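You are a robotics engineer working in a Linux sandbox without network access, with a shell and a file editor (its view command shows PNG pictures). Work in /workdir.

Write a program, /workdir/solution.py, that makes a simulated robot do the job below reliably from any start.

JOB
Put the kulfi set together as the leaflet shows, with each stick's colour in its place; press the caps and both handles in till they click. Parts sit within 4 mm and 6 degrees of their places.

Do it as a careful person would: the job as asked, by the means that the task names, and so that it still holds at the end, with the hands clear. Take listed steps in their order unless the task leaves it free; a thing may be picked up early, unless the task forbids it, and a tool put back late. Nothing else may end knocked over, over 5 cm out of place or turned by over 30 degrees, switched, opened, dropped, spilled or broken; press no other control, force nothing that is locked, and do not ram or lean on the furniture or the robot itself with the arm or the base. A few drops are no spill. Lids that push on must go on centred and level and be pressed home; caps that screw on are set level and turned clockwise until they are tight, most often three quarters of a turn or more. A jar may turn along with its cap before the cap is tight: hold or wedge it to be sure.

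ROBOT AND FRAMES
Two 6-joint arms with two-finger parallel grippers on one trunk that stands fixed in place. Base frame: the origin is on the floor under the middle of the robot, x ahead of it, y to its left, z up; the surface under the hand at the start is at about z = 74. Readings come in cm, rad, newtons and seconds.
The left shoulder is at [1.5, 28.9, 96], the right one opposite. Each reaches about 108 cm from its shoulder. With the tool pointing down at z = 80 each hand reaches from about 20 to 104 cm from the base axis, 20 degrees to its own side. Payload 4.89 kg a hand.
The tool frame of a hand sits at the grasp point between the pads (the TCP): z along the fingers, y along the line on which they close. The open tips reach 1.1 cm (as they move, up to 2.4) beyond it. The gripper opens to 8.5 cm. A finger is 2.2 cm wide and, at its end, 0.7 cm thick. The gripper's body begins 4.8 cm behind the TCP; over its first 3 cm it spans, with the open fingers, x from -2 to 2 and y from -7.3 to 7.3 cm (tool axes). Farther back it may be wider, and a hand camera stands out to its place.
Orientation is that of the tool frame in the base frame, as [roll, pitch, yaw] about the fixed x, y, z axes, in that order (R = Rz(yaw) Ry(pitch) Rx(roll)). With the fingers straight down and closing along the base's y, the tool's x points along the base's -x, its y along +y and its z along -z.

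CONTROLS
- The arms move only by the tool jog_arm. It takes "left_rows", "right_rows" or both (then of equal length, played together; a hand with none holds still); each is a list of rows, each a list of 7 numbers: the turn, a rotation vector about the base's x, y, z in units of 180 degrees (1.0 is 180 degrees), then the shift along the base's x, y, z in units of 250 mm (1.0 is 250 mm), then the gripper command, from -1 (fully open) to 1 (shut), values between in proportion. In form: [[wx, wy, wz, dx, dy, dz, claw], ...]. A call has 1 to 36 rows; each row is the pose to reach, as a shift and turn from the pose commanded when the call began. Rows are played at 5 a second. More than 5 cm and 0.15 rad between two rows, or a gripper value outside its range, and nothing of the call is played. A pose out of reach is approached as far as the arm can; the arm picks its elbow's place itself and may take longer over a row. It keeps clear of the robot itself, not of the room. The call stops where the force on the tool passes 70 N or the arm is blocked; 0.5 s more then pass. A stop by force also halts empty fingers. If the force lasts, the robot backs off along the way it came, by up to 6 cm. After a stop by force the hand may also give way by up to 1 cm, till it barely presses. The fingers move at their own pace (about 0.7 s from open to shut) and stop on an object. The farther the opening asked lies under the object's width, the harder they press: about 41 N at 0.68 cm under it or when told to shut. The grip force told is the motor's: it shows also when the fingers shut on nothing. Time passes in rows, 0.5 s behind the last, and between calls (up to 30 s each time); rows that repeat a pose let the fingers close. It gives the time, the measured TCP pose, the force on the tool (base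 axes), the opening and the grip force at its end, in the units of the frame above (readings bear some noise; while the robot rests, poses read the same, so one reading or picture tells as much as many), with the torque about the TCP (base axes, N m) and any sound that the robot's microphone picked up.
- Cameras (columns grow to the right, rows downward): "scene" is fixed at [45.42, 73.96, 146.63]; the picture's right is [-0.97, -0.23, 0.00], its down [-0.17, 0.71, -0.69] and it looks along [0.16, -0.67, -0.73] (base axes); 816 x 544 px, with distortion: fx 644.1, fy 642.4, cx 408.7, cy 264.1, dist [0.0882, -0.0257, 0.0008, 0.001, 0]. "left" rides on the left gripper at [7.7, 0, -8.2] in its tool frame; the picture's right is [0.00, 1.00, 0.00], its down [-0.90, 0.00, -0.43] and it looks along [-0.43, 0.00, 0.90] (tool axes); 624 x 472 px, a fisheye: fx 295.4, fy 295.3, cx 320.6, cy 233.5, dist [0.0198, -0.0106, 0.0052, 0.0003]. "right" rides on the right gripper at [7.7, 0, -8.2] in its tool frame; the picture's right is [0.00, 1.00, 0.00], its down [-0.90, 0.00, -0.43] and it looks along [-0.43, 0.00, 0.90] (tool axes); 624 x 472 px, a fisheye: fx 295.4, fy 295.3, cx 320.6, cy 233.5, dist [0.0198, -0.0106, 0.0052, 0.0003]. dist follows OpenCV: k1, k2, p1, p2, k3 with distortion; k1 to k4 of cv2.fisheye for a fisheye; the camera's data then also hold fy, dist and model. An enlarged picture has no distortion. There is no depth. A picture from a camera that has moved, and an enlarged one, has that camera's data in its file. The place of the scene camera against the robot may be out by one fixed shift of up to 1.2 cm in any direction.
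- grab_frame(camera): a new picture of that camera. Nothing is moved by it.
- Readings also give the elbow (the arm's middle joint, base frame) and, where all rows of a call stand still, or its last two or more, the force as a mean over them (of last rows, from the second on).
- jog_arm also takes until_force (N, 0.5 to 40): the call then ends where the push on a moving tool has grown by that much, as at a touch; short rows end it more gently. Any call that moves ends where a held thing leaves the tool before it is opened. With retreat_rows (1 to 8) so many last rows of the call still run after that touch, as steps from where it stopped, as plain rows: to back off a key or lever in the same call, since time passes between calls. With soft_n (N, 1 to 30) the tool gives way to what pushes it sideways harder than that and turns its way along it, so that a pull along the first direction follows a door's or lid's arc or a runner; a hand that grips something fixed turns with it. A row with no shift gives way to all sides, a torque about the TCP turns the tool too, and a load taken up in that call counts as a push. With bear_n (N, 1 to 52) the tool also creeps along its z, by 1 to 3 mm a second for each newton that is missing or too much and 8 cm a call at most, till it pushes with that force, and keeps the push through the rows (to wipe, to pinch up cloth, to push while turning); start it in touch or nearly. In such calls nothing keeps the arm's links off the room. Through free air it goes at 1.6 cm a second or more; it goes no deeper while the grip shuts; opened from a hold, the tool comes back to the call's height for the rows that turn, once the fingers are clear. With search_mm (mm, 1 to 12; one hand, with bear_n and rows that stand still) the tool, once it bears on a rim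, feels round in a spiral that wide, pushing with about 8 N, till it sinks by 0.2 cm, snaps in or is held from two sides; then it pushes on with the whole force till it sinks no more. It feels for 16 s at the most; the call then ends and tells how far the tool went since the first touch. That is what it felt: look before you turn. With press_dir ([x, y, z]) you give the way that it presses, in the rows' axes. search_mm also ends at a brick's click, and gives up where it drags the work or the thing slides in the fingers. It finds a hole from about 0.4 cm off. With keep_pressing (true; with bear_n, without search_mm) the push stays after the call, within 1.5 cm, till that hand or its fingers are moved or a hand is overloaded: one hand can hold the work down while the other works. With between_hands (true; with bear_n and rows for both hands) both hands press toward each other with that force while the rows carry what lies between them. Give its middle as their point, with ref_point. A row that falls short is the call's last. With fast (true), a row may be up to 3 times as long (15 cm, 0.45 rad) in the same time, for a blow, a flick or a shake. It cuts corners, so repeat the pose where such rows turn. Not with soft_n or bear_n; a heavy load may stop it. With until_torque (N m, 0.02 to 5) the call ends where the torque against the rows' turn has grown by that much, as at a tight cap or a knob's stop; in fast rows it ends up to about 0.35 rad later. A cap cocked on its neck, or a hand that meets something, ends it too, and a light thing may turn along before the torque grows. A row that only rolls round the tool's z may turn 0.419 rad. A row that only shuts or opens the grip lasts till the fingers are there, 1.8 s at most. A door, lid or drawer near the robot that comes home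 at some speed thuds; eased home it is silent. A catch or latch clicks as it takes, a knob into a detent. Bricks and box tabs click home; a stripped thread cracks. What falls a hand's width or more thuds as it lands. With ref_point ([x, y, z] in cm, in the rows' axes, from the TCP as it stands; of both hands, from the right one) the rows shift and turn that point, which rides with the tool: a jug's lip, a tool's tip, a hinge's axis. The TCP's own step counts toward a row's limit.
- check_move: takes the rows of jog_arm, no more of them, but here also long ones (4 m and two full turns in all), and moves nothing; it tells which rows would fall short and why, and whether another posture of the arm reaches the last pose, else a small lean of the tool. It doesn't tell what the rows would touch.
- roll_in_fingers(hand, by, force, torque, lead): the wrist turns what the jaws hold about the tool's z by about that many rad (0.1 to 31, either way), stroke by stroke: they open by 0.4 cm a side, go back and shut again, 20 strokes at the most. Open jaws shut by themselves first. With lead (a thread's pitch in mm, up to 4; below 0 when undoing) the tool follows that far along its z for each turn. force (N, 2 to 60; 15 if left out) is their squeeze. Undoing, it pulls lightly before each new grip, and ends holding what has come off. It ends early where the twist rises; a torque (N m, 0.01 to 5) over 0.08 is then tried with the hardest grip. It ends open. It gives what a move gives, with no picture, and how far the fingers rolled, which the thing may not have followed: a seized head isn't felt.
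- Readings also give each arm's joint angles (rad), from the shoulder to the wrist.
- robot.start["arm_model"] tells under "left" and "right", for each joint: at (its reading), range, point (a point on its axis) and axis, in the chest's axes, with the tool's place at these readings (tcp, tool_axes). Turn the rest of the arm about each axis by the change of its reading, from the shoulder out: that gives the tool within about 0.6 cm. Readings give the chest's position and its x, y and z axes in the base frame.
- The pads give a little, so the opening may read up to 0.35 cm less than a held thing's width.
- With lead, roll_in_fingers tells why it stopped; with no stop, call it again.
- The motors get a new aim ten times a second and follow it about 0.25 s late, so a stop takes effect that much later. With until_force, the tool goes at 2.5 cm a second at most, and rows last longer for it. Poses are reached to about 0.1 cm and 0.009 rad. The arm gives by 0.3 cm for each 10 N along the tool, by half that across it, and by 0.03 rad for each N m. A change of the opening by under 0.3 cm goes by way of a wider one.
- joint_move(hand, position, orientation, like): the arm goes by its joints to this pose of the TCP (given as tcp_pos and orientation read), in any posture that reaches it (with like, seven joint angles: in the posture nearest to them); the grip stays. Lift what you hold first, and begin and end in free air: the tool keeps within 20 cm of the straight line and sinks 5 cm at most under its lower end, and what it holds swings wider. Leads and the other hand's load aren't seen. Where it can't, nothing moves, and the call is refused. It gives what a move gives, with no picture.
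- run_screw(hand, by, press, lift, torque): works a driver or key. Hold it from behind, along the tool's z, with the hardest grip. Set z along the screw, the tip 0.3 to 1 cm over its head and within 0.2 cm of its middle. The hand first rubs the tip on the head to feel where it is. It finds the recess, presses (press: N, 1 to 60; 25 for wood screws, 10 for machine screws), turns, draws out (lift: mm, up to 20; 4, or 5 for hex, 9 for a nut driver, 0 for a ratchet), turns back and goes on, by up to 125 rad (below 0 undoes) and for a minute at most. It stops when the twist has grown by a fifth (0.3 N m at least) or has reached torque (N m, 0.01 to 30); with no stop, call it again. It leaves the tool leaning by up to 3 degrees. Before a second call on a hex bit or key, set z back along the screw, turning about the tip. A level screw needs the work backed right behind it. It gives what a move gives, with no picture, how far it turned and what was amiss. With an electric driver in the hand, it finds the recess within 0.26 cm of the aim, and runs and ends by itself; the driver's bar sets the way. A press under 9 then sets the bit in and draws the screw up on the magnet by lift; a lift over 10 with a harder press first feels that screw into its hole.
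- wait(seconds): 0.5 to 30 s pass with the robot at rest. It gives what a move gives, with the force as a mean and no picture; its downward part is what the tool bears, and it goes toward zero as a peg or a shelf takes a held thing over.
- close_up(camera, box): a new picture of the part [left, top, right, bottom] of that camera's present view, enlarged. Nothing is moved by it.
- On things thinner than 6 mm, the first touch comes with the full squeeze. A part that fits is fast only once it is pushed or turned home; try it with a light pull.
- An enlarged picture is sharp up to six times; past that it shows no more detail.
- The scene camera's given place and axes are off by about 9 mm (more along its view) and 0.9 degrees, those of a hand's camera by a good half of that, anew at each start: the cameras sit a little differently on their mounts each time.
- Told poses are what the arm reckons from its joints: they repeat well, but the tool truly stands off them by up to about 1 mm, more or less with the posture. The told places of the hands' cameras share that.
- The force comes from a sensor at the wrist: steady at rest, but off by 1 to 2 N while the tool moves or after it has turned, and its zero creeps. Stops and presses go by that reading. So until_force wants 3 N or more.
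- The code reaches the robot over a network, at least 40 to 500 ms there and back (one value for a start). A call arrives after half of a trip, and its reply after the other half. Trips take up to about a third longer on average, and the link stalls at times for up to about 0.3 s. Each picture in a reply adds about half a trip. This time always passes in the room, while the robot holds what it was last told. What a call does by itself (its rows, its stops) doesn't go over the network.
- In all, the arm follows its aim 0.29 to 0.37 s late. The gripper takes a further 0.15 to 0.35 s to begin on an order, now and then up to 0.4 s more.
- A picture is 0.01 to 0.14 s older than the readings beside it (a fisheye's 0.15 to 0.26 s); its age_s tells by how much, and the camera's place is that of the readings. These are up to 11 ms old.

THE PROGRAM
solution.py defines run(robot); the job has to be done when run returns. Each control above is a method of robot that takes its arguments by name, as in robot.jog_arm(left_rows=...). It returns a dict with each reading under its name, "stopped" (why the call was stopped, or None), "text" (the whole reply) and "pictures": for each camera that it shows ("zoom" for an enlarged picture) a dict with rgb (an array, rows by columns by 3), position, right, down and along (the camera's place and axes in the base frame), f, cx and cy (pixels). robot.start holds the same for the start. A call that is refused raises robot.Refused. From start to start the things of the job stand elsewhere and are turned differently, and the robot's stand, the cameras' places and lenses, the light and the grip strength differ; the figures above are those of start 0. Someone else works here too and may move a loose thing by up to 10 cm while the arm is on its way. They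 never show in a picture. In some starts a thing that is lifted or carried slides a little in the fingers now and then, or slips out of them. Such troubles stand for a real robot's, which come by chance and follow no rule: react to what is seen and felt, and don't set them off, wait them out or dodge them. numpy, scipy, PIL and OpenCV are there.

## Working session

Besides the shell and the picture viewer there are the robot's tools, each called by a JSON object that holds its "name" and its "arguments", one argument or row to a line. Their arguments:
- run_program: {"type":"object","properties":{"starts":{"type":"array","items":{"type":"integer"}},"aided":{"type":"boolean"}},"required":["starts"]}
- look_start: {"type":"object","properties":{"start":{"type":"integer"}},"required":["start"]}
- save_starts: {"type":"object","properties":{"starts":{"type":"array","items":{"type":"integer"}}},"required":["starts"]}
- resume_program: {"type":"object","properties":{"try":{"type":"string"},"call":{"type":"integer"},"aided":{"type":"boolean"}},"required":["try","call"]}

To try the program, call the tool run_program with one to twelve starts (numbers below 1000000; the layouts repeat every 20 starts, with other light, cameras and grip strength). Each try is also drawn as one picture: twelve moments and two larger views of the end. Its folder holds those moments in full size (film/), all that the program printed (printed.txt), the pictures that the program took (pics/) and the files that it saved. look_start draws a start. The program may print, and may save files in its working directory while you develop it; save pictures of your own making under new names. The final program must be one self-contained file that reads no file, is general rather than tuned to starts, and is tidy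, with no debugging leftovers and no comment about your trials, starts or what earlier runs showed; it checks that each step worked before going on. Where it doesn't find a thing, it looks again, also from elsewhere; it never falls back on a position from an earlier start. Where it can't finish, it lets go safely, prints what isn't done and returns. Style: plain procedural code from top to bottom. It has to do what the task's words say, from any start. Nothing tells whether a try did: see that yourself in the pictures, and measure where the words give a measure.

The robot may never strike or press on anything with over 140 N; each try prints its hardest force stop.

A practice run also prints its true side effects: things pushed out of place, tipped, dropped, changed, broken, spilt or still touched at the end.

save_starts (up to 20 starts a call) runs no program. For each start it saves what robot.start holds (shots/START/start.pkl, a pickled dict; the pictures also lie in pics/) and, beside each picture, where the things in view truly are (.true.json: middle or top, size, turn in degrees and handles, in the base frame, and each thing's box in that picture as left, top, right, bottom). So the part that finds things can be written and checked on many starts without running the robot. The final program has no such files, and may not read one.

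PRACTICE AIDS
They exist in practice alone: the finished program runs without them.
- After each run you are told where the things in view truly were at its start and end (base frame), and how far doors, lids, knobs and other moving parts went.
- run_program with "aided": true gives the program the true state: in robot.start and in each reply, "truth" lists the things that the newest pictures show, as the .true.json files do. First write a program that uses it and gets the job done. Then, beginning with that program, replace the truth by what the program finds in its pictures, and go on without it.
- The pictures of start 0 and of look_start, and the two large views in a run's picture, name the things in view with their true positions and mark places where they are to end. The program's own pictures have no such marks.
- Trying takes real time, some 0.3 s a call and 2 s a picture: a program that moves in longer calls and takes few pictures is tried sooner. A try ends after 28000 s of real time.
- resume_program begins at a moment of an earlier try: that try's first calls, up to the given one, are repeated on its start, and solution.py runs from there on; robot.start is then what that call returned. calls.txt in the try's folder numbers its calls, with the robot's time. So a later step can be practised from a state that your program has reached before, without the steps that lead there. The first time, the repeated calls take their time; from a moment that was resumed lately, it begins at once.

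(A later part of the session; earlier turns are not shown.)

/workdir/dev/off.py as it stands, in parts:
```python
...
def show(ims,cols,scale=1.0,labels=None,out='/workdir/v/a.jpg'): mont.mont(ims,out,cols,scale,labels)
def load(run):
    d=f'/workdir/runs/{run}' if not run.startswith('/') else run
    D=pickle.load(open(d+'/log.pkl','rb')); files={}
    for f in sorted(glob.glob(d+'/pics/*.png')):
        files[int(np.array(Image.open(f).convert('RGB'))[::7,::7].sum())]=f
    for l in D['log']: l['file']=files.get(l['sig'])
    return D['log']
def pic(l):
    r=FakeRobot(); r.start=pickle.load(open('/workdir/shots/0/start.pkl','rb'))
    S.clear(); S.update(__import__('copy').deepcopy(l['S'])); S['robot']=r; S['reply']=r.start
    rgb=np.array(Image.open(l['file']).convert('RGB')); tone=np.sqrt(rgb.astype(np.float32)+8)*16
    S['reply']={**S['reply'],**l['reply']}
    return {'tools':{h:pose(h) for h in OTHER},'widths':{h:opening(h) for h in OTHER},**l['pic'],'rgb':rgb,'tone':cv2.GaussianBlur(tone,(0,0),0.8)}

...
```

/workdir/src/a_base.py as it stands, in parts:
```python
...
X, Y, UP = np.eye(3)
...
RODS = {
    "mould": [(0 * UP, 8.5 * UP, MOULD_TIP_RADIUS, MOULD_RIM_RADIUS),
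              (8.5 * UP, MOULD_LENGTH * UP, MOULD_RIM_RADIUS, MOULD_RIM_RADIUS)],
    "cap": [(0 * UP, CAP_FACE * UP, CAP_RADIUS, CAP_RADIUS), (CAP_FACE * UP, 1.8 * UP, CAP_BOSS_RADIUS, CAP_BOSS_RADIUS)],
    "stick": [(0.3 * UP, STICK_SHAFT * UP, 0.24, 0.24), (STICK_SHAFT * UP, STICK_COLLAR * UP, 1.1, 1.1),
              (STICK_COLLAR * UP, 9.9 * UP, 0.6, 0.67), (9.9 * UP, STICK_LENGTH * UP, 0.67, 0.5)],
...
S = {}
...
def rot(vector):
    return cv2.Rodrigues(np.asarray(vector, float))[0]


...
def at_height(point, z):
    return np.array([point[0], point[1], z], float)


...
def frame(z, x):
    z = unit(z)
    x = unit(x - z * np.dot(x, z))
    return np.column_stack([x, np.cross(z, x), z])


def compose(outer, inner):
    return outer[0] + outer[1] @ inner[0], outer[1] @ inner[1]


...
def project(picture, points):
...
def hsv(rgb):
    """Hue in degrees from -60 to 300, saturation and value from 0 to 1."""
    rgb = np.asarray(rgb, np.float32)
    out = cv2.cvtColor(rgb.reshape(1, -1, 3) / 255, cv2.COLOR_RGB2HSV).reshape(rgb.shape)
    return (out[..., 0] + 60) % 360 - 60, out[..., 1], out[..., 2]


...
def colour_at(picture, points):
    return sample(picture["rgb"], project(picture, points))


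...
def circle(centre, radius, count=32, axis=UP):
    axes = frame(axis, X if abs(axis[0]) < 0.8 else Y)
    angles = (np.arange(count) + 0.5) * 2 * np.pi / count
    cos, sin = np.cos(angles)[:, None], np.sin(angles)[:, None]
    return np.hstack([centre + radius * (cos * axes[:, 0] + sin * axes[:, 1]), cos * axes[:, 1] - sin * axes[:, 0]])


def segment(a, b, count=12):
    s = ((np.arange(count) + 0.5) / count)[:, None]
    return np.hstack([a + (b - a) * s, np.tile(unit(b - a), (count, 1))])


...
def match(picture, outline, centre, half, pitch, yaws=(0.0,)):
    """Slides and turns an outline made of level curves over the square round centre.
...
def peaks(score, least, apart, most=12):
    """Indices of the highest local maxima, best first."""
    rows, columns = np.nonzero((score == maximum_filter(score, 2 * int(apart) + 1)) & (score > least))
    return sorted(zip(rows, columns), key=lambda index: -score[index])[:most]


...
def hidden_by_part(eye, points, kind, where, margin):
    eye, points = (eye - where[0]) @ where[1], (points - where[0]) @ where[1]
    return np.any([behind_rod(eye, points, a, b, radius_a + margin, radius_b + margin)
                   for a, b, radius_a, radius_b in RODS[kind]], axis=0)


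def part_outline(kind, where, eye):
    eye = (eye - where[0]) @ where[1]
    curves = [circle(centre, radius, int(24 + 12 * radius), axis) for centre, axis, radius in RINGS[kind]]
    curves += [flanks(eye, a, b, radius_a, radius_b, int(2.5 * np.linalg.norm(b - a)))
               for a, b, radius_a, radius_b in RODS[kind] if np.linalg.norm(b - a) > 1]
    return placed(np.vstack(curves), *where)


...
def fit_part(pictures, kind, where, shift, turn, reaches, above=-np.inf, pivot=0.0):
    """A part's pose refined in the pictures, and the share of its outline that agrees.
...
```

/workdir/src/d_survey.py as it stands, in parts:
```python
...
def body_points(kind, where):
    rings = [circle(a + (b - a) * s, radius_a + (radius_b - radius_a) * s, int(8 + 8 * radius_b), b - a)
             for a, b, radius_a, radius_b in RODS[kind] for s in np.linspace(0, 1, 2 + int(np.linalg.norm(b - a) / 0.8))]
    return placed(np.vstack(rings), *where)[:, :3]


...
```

{"name": "run_program", "arguments": {
  "starts": [0,1,2,4]
}}

```text
start 0: the program ran to its end; ended at 353 s after 179 calls; force stops 0; side effects: none; picture: runs/017_start0/film.png
truly, at the start (base frame, cm): kulfi stand middle [59.1, 2.9, 76.8], turned -88.0 degrees; kulfi mould middle [51.2, 42.9, 79.0], turned -87.0 degrees; kulfi stick middle [54.6, -21.1, 79.7], turned -90.0 degrees; kulfi mould middle [51.8, 33.9, 79.0], turned -87.0 degrees; kulfi stick middle [48.1, -15.4, 79.7], turned -90.0 degrees; kulfi mould middle [52.3, 24.9, 79.0], turned -87.0 degrees; kulfi stick middle [48.2, -26.5, 79.7], turned -90.0 degrees; kulfi mould middle [61.2, 43.5, 79.0], turned -87.0 degrees; kulfi stick middle [54.7, -15.4, 79.7], turned -90.0 degrees; kulfi mould middle [61.8, 34.5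, 79.0], turned -87.0 degrees; kulfi stick middle [48.2, -21.0, 79.7], turned -90.0 degrees; kulfi mould middle [62.3, 25.5, 79.0], turned -87.0 degrees; kulfi stick middle [54.6, -26.6, 79.7], turned -90.0 degrees; mould cap middle [82.1, -35.1, 75.0], turned -26.0 degrees; mould cap middle [63.1, -27.0, 75.4], turned -90.0 degrees; mould cap middle [62.7, -38.6, 75.4], turned 14.0 degrees
truly, at the end (base frame, cm): kulfi stand middle [59.1, 2.9, 76.8], turned -88.0 degrees; kulfi mould middle [51.2, 42.9, 79.0], turned -82.0 degrees; kulfi stick middle [54.7, -21.1, 79.7], turned -90.0 degrees; kulfi mould middle [51.8, 33.9, 79.0], turned -87.0 degrees; kulfi stick middle [48.2, -15.5, 79.7], turned -90.0 degrees; kulfi mould middle [62.0, 17.1, 76.9], turned 155.0 degrees; kulfi stick middle [51.2, -22.4, 75.7], turned -41.0 degrees; kulfi mould middle [61.2, 43.5, 79.0], turned -84.0 degrees; kulfi stick middle [55.0, -12.4, 75.8], turned -40.0 degrees; kulfi mould middle [61.8, 34.5, 79.0], turned -87.0 degrees; kulfi stick middle [48.3, -21.1, 79.7], turned -90.0 degrees; kulfi mould middle [62.3, 25.5, 79.0], turned -87.0 degrees; kulfi stick middle [54.8, -26.6, 79.7], turned -79.0 degrees; mould cap middle [82.1, -35.1, 75.0], turned -26.0 degrees; mould cap middle [65.1, -27.1, 75.4], turned -108.0 degrees; mould cap middle [62.8, -38.7, 75.4], turned 14.0 degrees
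Not done: test
END sim 352 real 462 cpu 9 pics 47 [0, 0, 0, 0, 0, 0] []

start 1: the program ran to its end; ended at 379 s after 201 calls; force stops 0; side effects: none; picture: runs/017_start1/film.png
truly, at the start (base frame, cm): kulfi stand middle [79.7, 3.3, 76.8], turned 101.0 degrees; kulfi mould middle [62.4, 44.8, 79.0], turned -95.0 degrees; kulfi stick middle [64.6, -21.1, 79.7], turned -90.0 degrees; kulfi mould middle [61.7, 35.9, 79.0], turned -95.0 degrees; kulfi stick middle [58.1, -15.4, 79.7], turned -90.0 degrees; kulfi mould middle [61.0, 26.9, 79.0], turned -95.0 degrees; kulfi stick middle [58.2, -26.5, 79.7], turned -90.0 degrees; kulfi mould middle [72.4, 44.0, 79.0], turned -95.0 degrees; kulfi stick middle [64.7, -15.4, 79.7], turned -90.0 degrees; kulfi mould middle [71.7, 35.0, 79.0], turned -95.0 degrees; kulfi stick middle [58.2, -21.0, 79.7], turned -90.0 degrees; kulfi mould middle [70.9, 26.1, 79.0], turned -95.0 degrees; kulfi stick middle [64.6, -26.6, 79.7], turned -90.0 degrees; mould cap middle [60.7, 8.7, 75.0], turned -97.0 degrees; mould cap middle [71.4, -32.8, 75.4], turned -40.0 degrees; mould cap middle [92.5, -33.8, 75.0], turned -145.0 degrees
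truly, at the end (base frame, cm): kulfi stand middle [79.7, 3.3, 76.8], turned 101.0 degrees; kulfi mould middle [62.4, 44.8, 79.0], turned -101.0 degrees; kulfi stick middle [64.8, -21.2, 79.7], turned -90.0 degrees; kulfi mould middle [61.7, 35.9, 79.0], turned -95.0 degrees; kulfi stick middle [58.3, -15.9, 79.7], turned -90.0 degrees; kulfi mould middle [61.0, 26.9, 79.0], turned -95.0 degrees; kulfi stick middle [63.4, -28.2, 75.7], turned -17.0 degrees; kulfi mould middle [72.3, 44.0, 79.0], turned -103.0 degrees; kulfi stick middle [64.1, -9.4, 75.4], turned 83.0 degrees; kulfi mould middle [71.7, 35.0, 79.0], turned -95.0 degrees; kulfi stick middle [58.4, -21.2, 79.7], turned -90.0 degrees; kulfi mould middle [78.1, 9.2, 84.2], turned 156.0 degrees; kulfi stick middle [64.9, -26.7, 79.7], turned -85.0 degrees; mould cap middle [61.6, -7.7, 75.0], turned -51.0 degrees; mould cap middle [71.6, -33.1, 75.4], turned -40.0 degrees; mould cap middle [92.5, -33.8, 75.0], turned -145.0 degrees
Not done: test
END sim 379 real 488 cpu 15 pics 58 [0, 0, 0, 0, 0, 0] []

start 2: the program ran to its end; ended at 299 s after 180 calls; force stops 0; side effects: none; picture: runs/017_start2/film.png
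truly, at the start (base frame, cm): kulfi stand middle [65.1, 6.4, 76.8], turned 175.0 degrees; kulfi mould middle [51.3, 46.1, 79.0], turned -96.0 degrees; kulfi stick middle [54.6, -21.1, 79.7], turned -90.0 degrees; kulfi mould middle [50.4, 37.1, 79.0], turned -96.0 degrees; kulfi stick middle [48.1, -15.4, 79.7], turned -90.0 degrees; kulfi mould middle [49.5, 28.2, 79.0], turned -96.0 degrees; kulfi stick middle [48.2, -26.5, 79.7], turned -90.0 degrees; kulfi mould middle [61.2, 45.1, 79.0], turned -96.0 degrees; kulfi stick middle [54.6, -15.4, 79.7], turned -90.0 degrees; kulfi mould middle [60.3, 36.1, 79.0], turned -96.0 degrees; kulfi stick middle [48.2, -21.0, 79.7], turned -90.0 degrees; kulfi mould middle [59.5, 27.2, 79.0], turned -96.0 degrees; kulfi stick middle [54.6, -26.6, 79.7], turned -90.0 degrees; mould cap middle [72.6, -7.0, 75.0], turned -70.0 degrees; mould cap middle [43.3, -5.4, 75.0], turned 38.0 degrees; mould cap middle [61.1, -33.9, 75.4], turned 71.0 degrees
truly, at the end (base frame, cm): kulfi stand middle [65.1, 6.4, 76.8], turned 175.0 degrees; kulfi mould middle [51.3, 46.2, 79.0], turned -105.0 degrees; kulfi stick middle [54.5, -20.7, 79.7], turned -90.0 degrees; kulfi mould middle [50.4, 37.1, 79.0], turned -96.0 degrees; kulfi stick middle [50.1, -7.2, 74.9], turned 98.0 degrees; kulfi mould middle [49.5, 28.2, 79.0], turned -96.0 degrees; kulfi stick middle [51.4, -28.3, 75.8], turned 79.0 degrees; kulfi mould middle [61.2, 45.1, 79.0], turned -116.0 degrees; kulfi stick middle [54.5, -15.2, 79.7], turned -90.0 degrees; kulfi mould middle [60.3, 36.1, 79.0], turned -96.0 degrees; kulfi stick middle [48.1, -20.7, 79.7], turned -90.0 degrees; kulfi mould middle [78.3, 14.4, 75.6], turned 40.0 degrees; kulfi stick middle [54.6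, -26.3, 79.7], turned -98.0 degrees; mould cap middle [85.0, -11.5, 76.4], turned 74.0 degrees; mould cap middle [44.2, -6.6, 75.3], turned -22.0 degrees; mould cap middle [61.0, -33.6, 75.4], turned 71.0 degrees
Not done: test
END sim 299 real 412 cpu 8 pics 47 [0, 0, 0, 0, 0, 0] []

start 4: the program ran to its end; ended at 332 s after 187 calls; force stops 0; side effects: none; picture: runs/017_start4/film.png
truly, at the start (base frame, cm): kulfi stand middle [49.1, -1.0, 76.8], turned -150.0 degrees; kulfi mould middle [47.0, 37.9, 79.0], turned -86.0 degrees; kulfi stick middle [49.6, -25.9, 79.7], turned -90.0 degrees; kulfi mould middle [47.7, 28.9, 79.0], turned -86.0 degrees; kulfi stick middle [43.1, -20.6, 79.7], turned -90.0 degrees; kulfi mould middle [48.3, 20.0, 79.0], turned -86.0 degrees; kulfi stick middle [43.0, -31.5, 79.7], turned -90.0 degrees; kulfi mould middle [57.0, 38.6, 79.0], turned -86.0 degrees; kulfi stick middle [49.6, -20.6, 79.7], turned -90.0 degrees; kulfi mould middle [57.6, 29.7, 79.0], turned -86.0 degrees; kulfi stick middle [43.0, -26.0, 79.7], turned -90.0 degrees; kulfi mould middle [58.3, 20.7, 79.0], turned -86.0 degrees; kulfi stick middle [49.6, -31.4, 79.7], turned -90.0 degrees; mould cap middle [67.3, -22.6, 75.4], turned -49.0 degrees; mould cap middle [68.5, -5.7, 75.0], turned -134.0 degrees; mould cap middle [51.9, -54.5, 75.0], turned 124.0 degrees
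truly, at the end (base frame, cm): kulfi stand middle [49.1, -1.0, 76.8], turned -150.0 degrees; kulfi mould middle [46.9, 37.9, 79.0], turned -72.0 degrees; kulfi stick middle [49.4, -25.9, 79.7], turned -90.0 degrees; kulfi mould middle [47.7, 28.9, 79.0], turned -86.0 degrees; kulfi stick middle [43.0, -20.4, 79.7], turned -90.0 degrees; kulfi mould middle [52.3, 8.0, 84.2], turned 146.0 degrees; kulfi stick middle [43.1, -31.4, 79.7], turned -84.0 degrees; kulfi mould middle [56.9, 38.7, 79.0], turned -77.0 degrees; kulfi stick middle [48.4, -22.7, 75.8], turned -139.0 degrees; kulfi mould middle [57.6, 29.7, 79.0], turned -86.0 degrees; kulfi stick middle [42.9, -25.8, 79.7], turned -90.0 degrees; kulfi mould middle [58.3, 20.7, 79.0], turned -86.0 degrees; kulfi stick middle [62.3, -40.3, 75.8], turned -130.0 degrees; mould cap middle [79.8, -24.8, 75.0], turned 131.0 degrees; mould cap middle [69.0, 6.2, 75.0], turned 174.0 degrees; mould cap middle [51.9, -54.5, 75.0], turned 124.0 degrees
Not done: test
END sim 332 real 446 cpu 9 pics 48 [0, 0, 0, 0, 0, 0] []
```

```bash
cd /workdir && cat > dev/t30.py <<'E'
exec(open('/workdir/dev/off.py').read())
ims=[];lab=[]
for s in (0,1,2,4):
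    L=load('017_start%d'%s)
    for k in (-8,-6,-2):
        p=pic(L[k]); ims.append(p['rgb'][20:400,60:580]); lab.append('%d:%d'%(s,len(L)+k))
show(ims,3,1.0,lab)
E
python dev/t30.py
```

```text
(no output)
```

View /workdir/v/a.jpg

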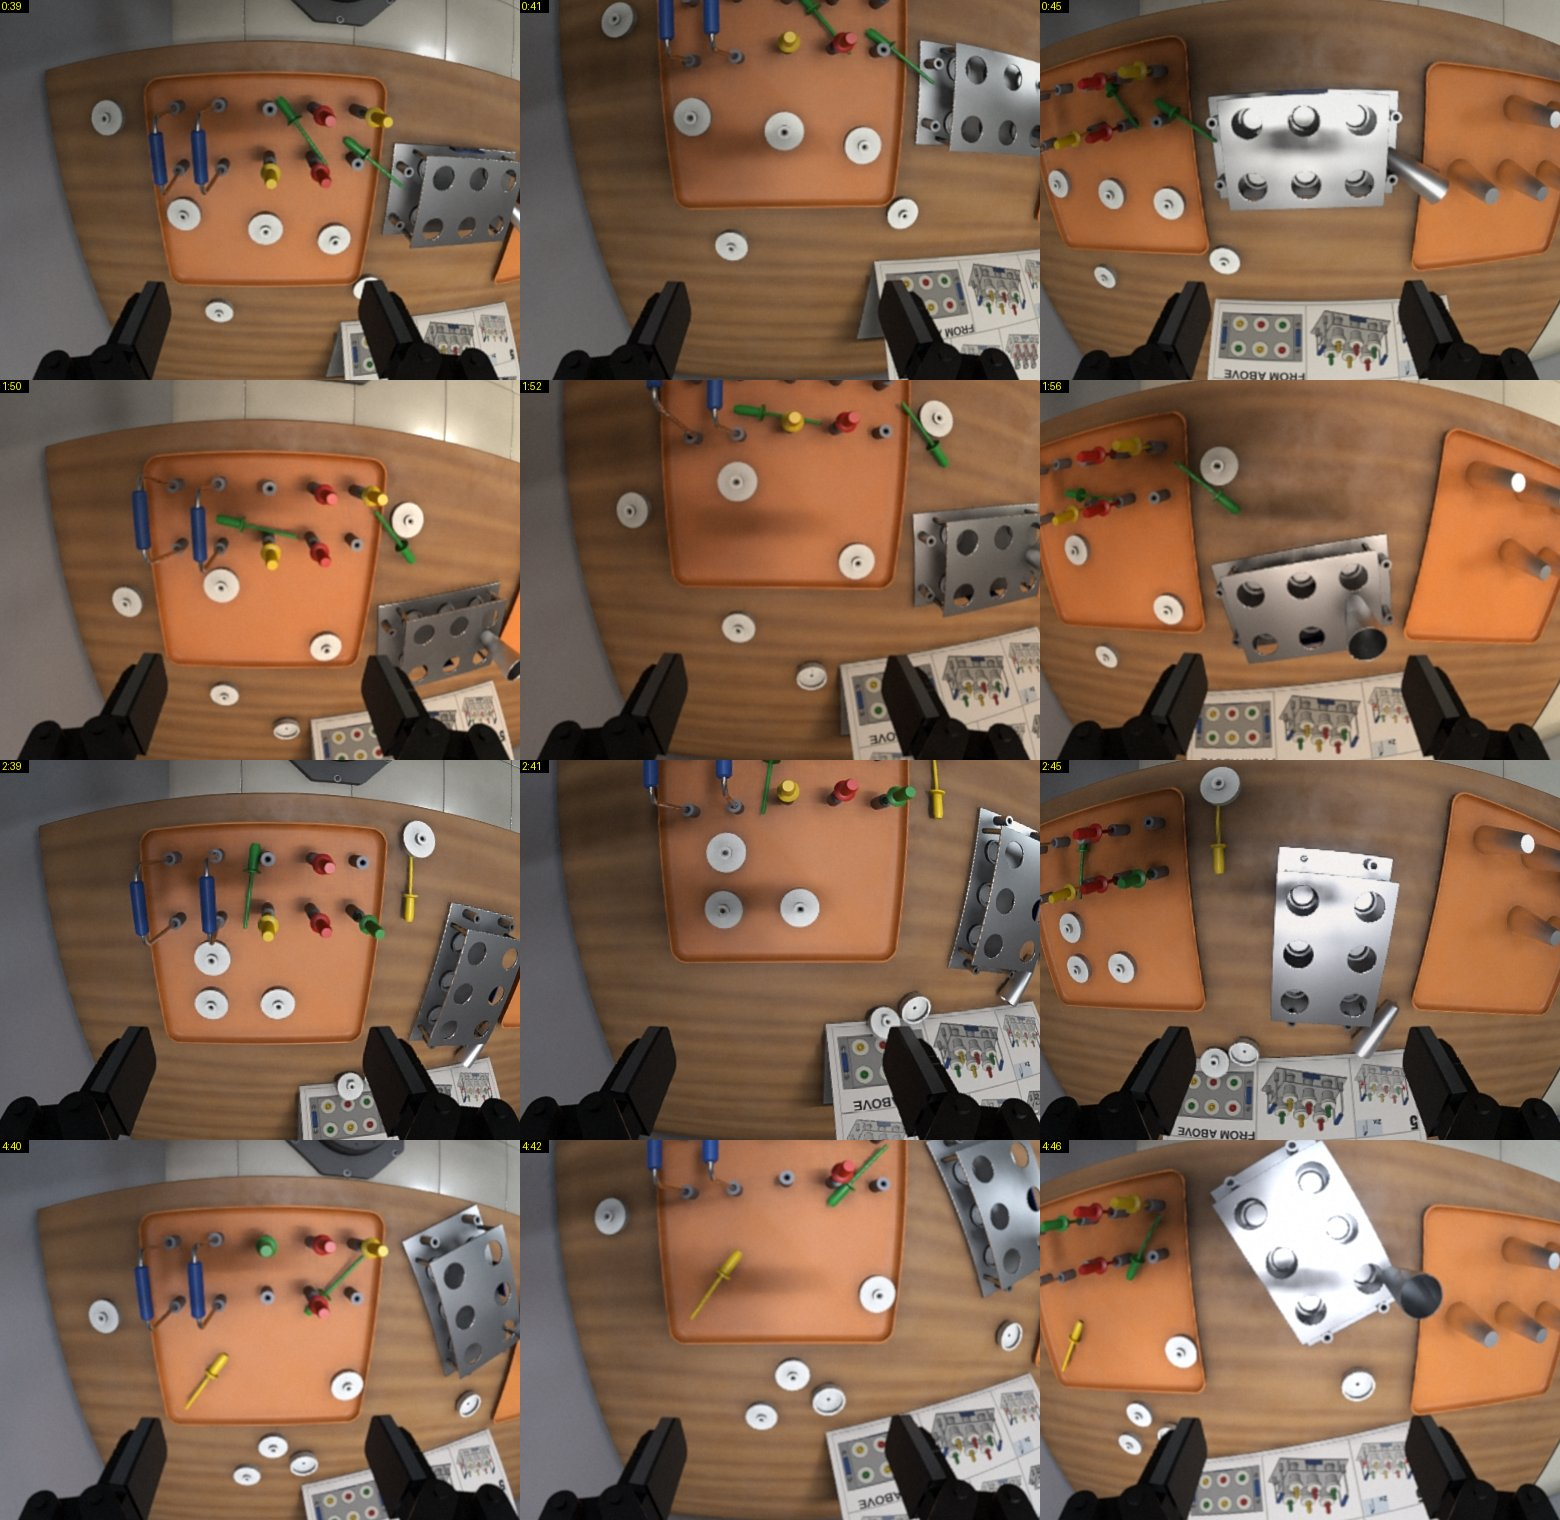

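```bash
cd /workdir && cat > dev/t31.py <<'E'
exec(open('/workdir/dev/off.py').read())
MIDDLE = {"mould": 4.6, "cap": 1.0, "stick": 5.3, "handle": 7.0}
RESTS = {"mould": ((0.117, 1.58), (np.pi / 2, 4.6), (-np.pi / 2, 4.6)),
         "cap": ((np.pi / 2, 1.0), (-np.pi / 2, 1.0), (-1.15, 1.2)),
         "stick": ((-0.157, 1.38), (0.128, 0.88)), "handle": ((0.04, 0.52),)}
def skin(picture, kind, where):
    rods = RODS[kind][:1] if kind in ("handle","mould","cap") else RODS[kind]
    points = np.vstack([body_points(kind, where)])
    points = np.vstack([segment(a, b, 8)[:, :3] for a, b, _, _ in rods])
    if kind=="cap": points=circle(UP*0.6,1.5,16)[:,:3]
    points = points @ where[1].T + where[0]
    return colour_at(picture, points)
def find_strays(pictures, kind, centre, half, level=0.2):
    found = []
    for slope, height in RESTS[kind]:
        axes = frame(X * np.cos(slope) + UP * np.sin(slope), Y)
        rest = UP * height - axes[:, 2] * MIDDLE[kind], axes
        outline = part_outline(kind, rest, UP * 60 + 0.1 * Y)
        outline = outline[~hidden_by_part(UP * 60 + 0.1*Y, outline[:, :3], kind, rest, -0.015) & (np.abs(outline[:, 5]) < 0.6)]
        outline[:, 2] = np.round(outline[:, 2] / 0.7) * 0.7
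        yaws = np.arange(0, 2 * np.pi, 0.07 if kind != "cap" else 0.5) if abs(slope) < 1.5 else (0.0,)
        for picture in pictures:
            score, yaw, places = match(picture, outline, at_height(centre, S["table"] + level), half, 0.2, yaws)
            for index in peaks(score, 0.3, 5, 6):
                where = compose((places[index], rot(UP * yaw[index])), rest)
                where, share = fit_part(pictures, kind, where, (0.4, 0.4, 0.4), (0.1, 0.1, 0.1 * (kind == "handle")), (0.6, 0.4, 0.3, 0.2, 0.1), pivot=MIDDLE[kind])
                found.append((share, score[index], slope, where))
    return sorted(found, key=lambda f: -f[0])
if __name__=='__main__':
  ims=[];lab=[]
  for s,ks,kind,c in [(0,(-8,-4),'stick',(53,-18)),(1,(-8,-4),'stick',(62,-18)),(2,(-8,-4),'stick',(52,-18)),(4,(-8,-6),'stick',(55,-30)),
                    (0,(-12,-2),'mould',(60,12)),(2,(-12,-2),'mould',(70,12)),(4,(-6,-4),'cap',(72,-15)),(2,(-6,-2),'cap',(80,-10)),(1,(-6,-4),'cap',(90,-20))]:
    L=load('017_start%d'%s); ps=[pic(L[k]) for k in ks]; t=time.time()
    F=find_strays(ps,kind,np.array([*c,74.]),16)
    print(s,kind,'%.1fs'%(time.time()-t)); seen=[]
    im=None
    for sh,sc,sl,w in F:
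        m=w[0]+w[1][:,2]*MIDDLE[kind]
        if any(np.linalg.norm(m-o)<1.0 and abs(sl-q)<1 for o,q in seen) or len(seen)>4: continue
        seen.append((m,sl)); hs=[np.median(hsv(np.vstack([skin(p,kind,w) for p in ps]))[k]) for k in range(3)]
        print('   %.2f %.2f sl %.2f'%(sh,sc,sl),m.round(1),w[1][:,2].round(2),np.round(hs,2))
E
python dev/t31.py
```

```text
0 stick 4.2s
   0.55 0.59 sl -0.16 [ 51.  -22.6  75.6] [-0.77 -0.6  -0.21] [109.46   0.58   0.35]
   0.53 0.56 sl 0.13 [ 54.9 -12.6  75. ] [-0.57 -0.82 -0.03] [123.84   0.51   0.35]
   0.32 0.47 sl -0.16 [ 54.9 -31.4  75.2] [-0.06  0.99 -0.1 ] [21.98  0.55  0.34]
   0.32 0.49 sl -0.16 [58.6 -6.5 75.5] [-0.98  0.14 -0.11] [57.03  0.02  0.51]
   0.31 0.44 sl -0.16 [60.2 -6.7 75.2] [-0.99 -0.02 -0.15] [62.56  0.02  0.36]
1 stick 3.5s
   0.66 0.55 sl -0.16 [64.1 -9.5 75. ] [ 0.67  0.72 -0.19] [117.12   0.55   0.38]
   0.51 0.50 sl -0.16 [ 63.4 -28.4  75.4] [-0.2  -0.97 -0.14] [117.49   0.62   0.34]
   0.47 0.47 sl -0.16 [ 48.1 -29.8  75.2] [ 0.98  0.03 -0.2 ] [26.74  0.5   0.41]
   0.33 0.42 sl 0.13 [73.8 -2.  74.9] [ 0.25 -0.96  0.08] [26.    0.15  0.35]
   0.32 0.44 sl 0.13 [ 61.8 -12.   75.4] [-0.68 -0.73  0.1 ] [39.39  0.57  0.41]
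2 stick 3.7s
   0.60 0.48 sl -0.16 [ 37.9 -29.   75.1] [ 0.98 -0.02 -0.2 ] [26.96  0.38  0.33]
   0.59 0.57 sl -0.16 [ 51.1 -28.3  75.6] [-0.98  0.15 -0.14] [123.34   0.5    0.34]
   0.46 0.54 sl 0.13 [49.9 -7.1 75. ] [0.99 0.   0.13] [48.55  0.65  0.81]
   0.42 0.43 sl 0.13 [ 54.9 -27.5  74.8] [ 0.09 -0.98  0.17] [44.18  0.52  0.51]
   0.33 0.42 sl 0.13 [46.9 -7.  74.5] [-0.99  0.03  0.16] [200.25   0.02   0.8 ]
4 stick 4.3s
   0.57 0.56 sl -0.16 [ 62.3 -40.2  75.6] [-0.77  0.62 -0.14] [47.17  0.69  0.79]
   0.48 0.56 sl -0.16 [ 48.4 -22.5  75.5] [ 0.76 -0.64 -0.12] [113.11   0.46   0.51]
   0.44 0.45 sl 0.13 [ 62.3 -40.2  74.6] [-0.77  0.63  0.09] [47.5   0.69  0.79]
   0.37 0.44 sl -0.16 [ 64.9 -42.2  75.5] [ 0.77 -0.61 -0.15] [43.25  0.69  0.72]
   0.32 0.44 sl -0.16 [ 46.  -20.3  75.4] [-0.74  0.67 -0.01] [69.71  0.43  0.56]
0 mould 3.4s
   0.85 0.98 sl -1.57 [62.1 25.4 78.8] [-0.02 -0.02 -1.  ] [23.51  0.53  0.43]
   0.49 0.65 sl -1.57 [58.3 17.7 78.5] [ 0.01 -0.07 -1.  ] [23.8   0.37  0.25]
   0.40 0.55 sl 0.12 [53.4 16.8 75. ] [ 1.   -0.07  0.06] [25.06  0.36  0.44]
   0.37 0.57 sl 0.12 [56.4  1.1 75.7] [-1.   -0.03  0.08] [26.28  0.02  0.64]
   0.36 0.53 sl 0.12 [63.5 27.9 75.8] [-0.48 -0.88  0.05] [23.37  0.58  0.51]
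2 mould 3.4s
   0.59 0.58 sl 0.12 [85.7  5.7 75.4] [0.06 1.   0.02] [65.73  0.02  0.72]
   0.40 0.54 sl 0.12 [54.5  9.6 75.7] [0.2  0.98 0.09] [21.26  0.01  0.96]
   0.38 0.50 sl 0.12 [55.1 19.4 75.2] [ 0.97 -0.22 -0.02] [25.48  0.36  0.43]
   0.37 0.64 sl 0.12 [84.7 16.9 75.9] [-0.06  1.    0.04] [51.7   0.02  0.69]
   0.37 0.56 sl -1.57 [54.2 10.9 78.9] [-0.01  0.05 -1.  ] [210.66   0.02   0.86]
4 cap 2.2s
   0.91 0.99 sl -1.57 [ 63.5 -19.2  74.6] [ 0.02 -0.01 -1.  ] [211.18   0.03   0.98]
   0.88 0.98 sl -1.57 [ 75.6 -30.3  74.3] [ 0.01 -0.03 -1.  ] [213.17   0.03   0.96]
   0.83 0.87 sl -1.15 [ 79.9 -24.7  75. ] [ 0.09  0.03 -1.  ] [215.72   0.03   0.9 ]
   0.77 0.72 sl 1.57 [ 63.5 -19.2  75.3] [0.   0.01 1.  ] [211.94   0.03   0.98]
   0.70 0.70 sl 1.57 [ 75.7 -30.2  74.9] [-0.02  0.04  1.  ] [212.93   0.03   0.96]
2 cap 2.6s
   0.81 0.98 sl -1.57 [ 67.9 -24.7  74.5] [ 0.07  0.   -1.  ] [203.49   0.02   0.78]
   0.79 0.86 sl -1.57 [83.  -6.5 74.9] [ 0.   -0.01 -1.  ] [190.35   0.01   0.79]
   0.71 0.52 sl -1.15 [ 85.2 -11.9  75.4] [ 0.48 -0.26 -0.84] [171.8    0.01   0.75]
   0.67 0.73 sl 1.57 [ 67.9 -24.7  75.3] [-0.01  0.01  1.  ] [204.58   0.02   0.78]
   0.43 0.60 sl -1.15 [82.4 -7.6 74.9] [-0.22 -0.36 -0.91] [120.08   0.01   0.73]
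1 cap 2.0s
   0.94 0.98 sl -1.57 [ 81.8 -17.7  74.4] [ 0.03  0.   -1.  ] [32.64  0.16  0.86]
   0.88 0.85 sl -1.15 [101.6 -22.6  74.8] [ 0.09  0.01 -1.  ] [32.37  0.16  0.75]
   0.86 0.99 sl -1.57 [ 92.3 -33.9  74.3] [ 0.01 -0.01 -1.  ] [32.4   0.15  0.78]
   0.81 0.67 sl 1.57 [ 81.8 -17.7  75.1] [-0.03  0.    1.  ] [32.61  0.16  0.86]
   0.80 0.68 sl 1.57 [ 92.5 -34.   74.8] [-0.03  0.    1.  ] [32.67  0.15  0.77]
```

```bash
cd /workdir && cat > dev/t32.py <<'E'
exec(open('/workdir/dev/off.py').read())
ims=[];lab=[]
for s,k,c,r in [(4,-5,(79.8,-24.8,75),6),(4,-3,(69,6.2,75),5),(4,-1,(69,6.2,75),5),(2,-1,(78.3,14.4,75.6),8),(2,-9,(78.3,14.4,75.6),8),(2,-11,(78.3,14.4,75.6),8),(0,-1,(62,17.1,76.9),8),(0,-9,(62,17.1,76.9),8),(0,-11,(62,17.1,76.9),8),(2,-5,(85,-11.5,76),7),(4,-5,(75.6,-30,75),5),(2,-3,(85,-11.5,76),7)]:
    L=load('017_start%d'%s); p=pic(L[k]); c=np.array(c,float); u=project(p,c)[0]; h=p['f']*r/np.linalg.norm(c-p['eye'])
    M=np.array([[h/150,0,u[0]-h],[0,h/150,u[1]-h]])
    ims.append(cv2.warpAffine(p['rgb'],M,(300,300),flags=cv2.INTER_CUBIC|cv2.WARP_INVERSE_MAP)); lab.append('%d %d'%(s,k))
show(ims,4,1.0,lab)
E
python dev/t32.py
```

```text
(no output)
```

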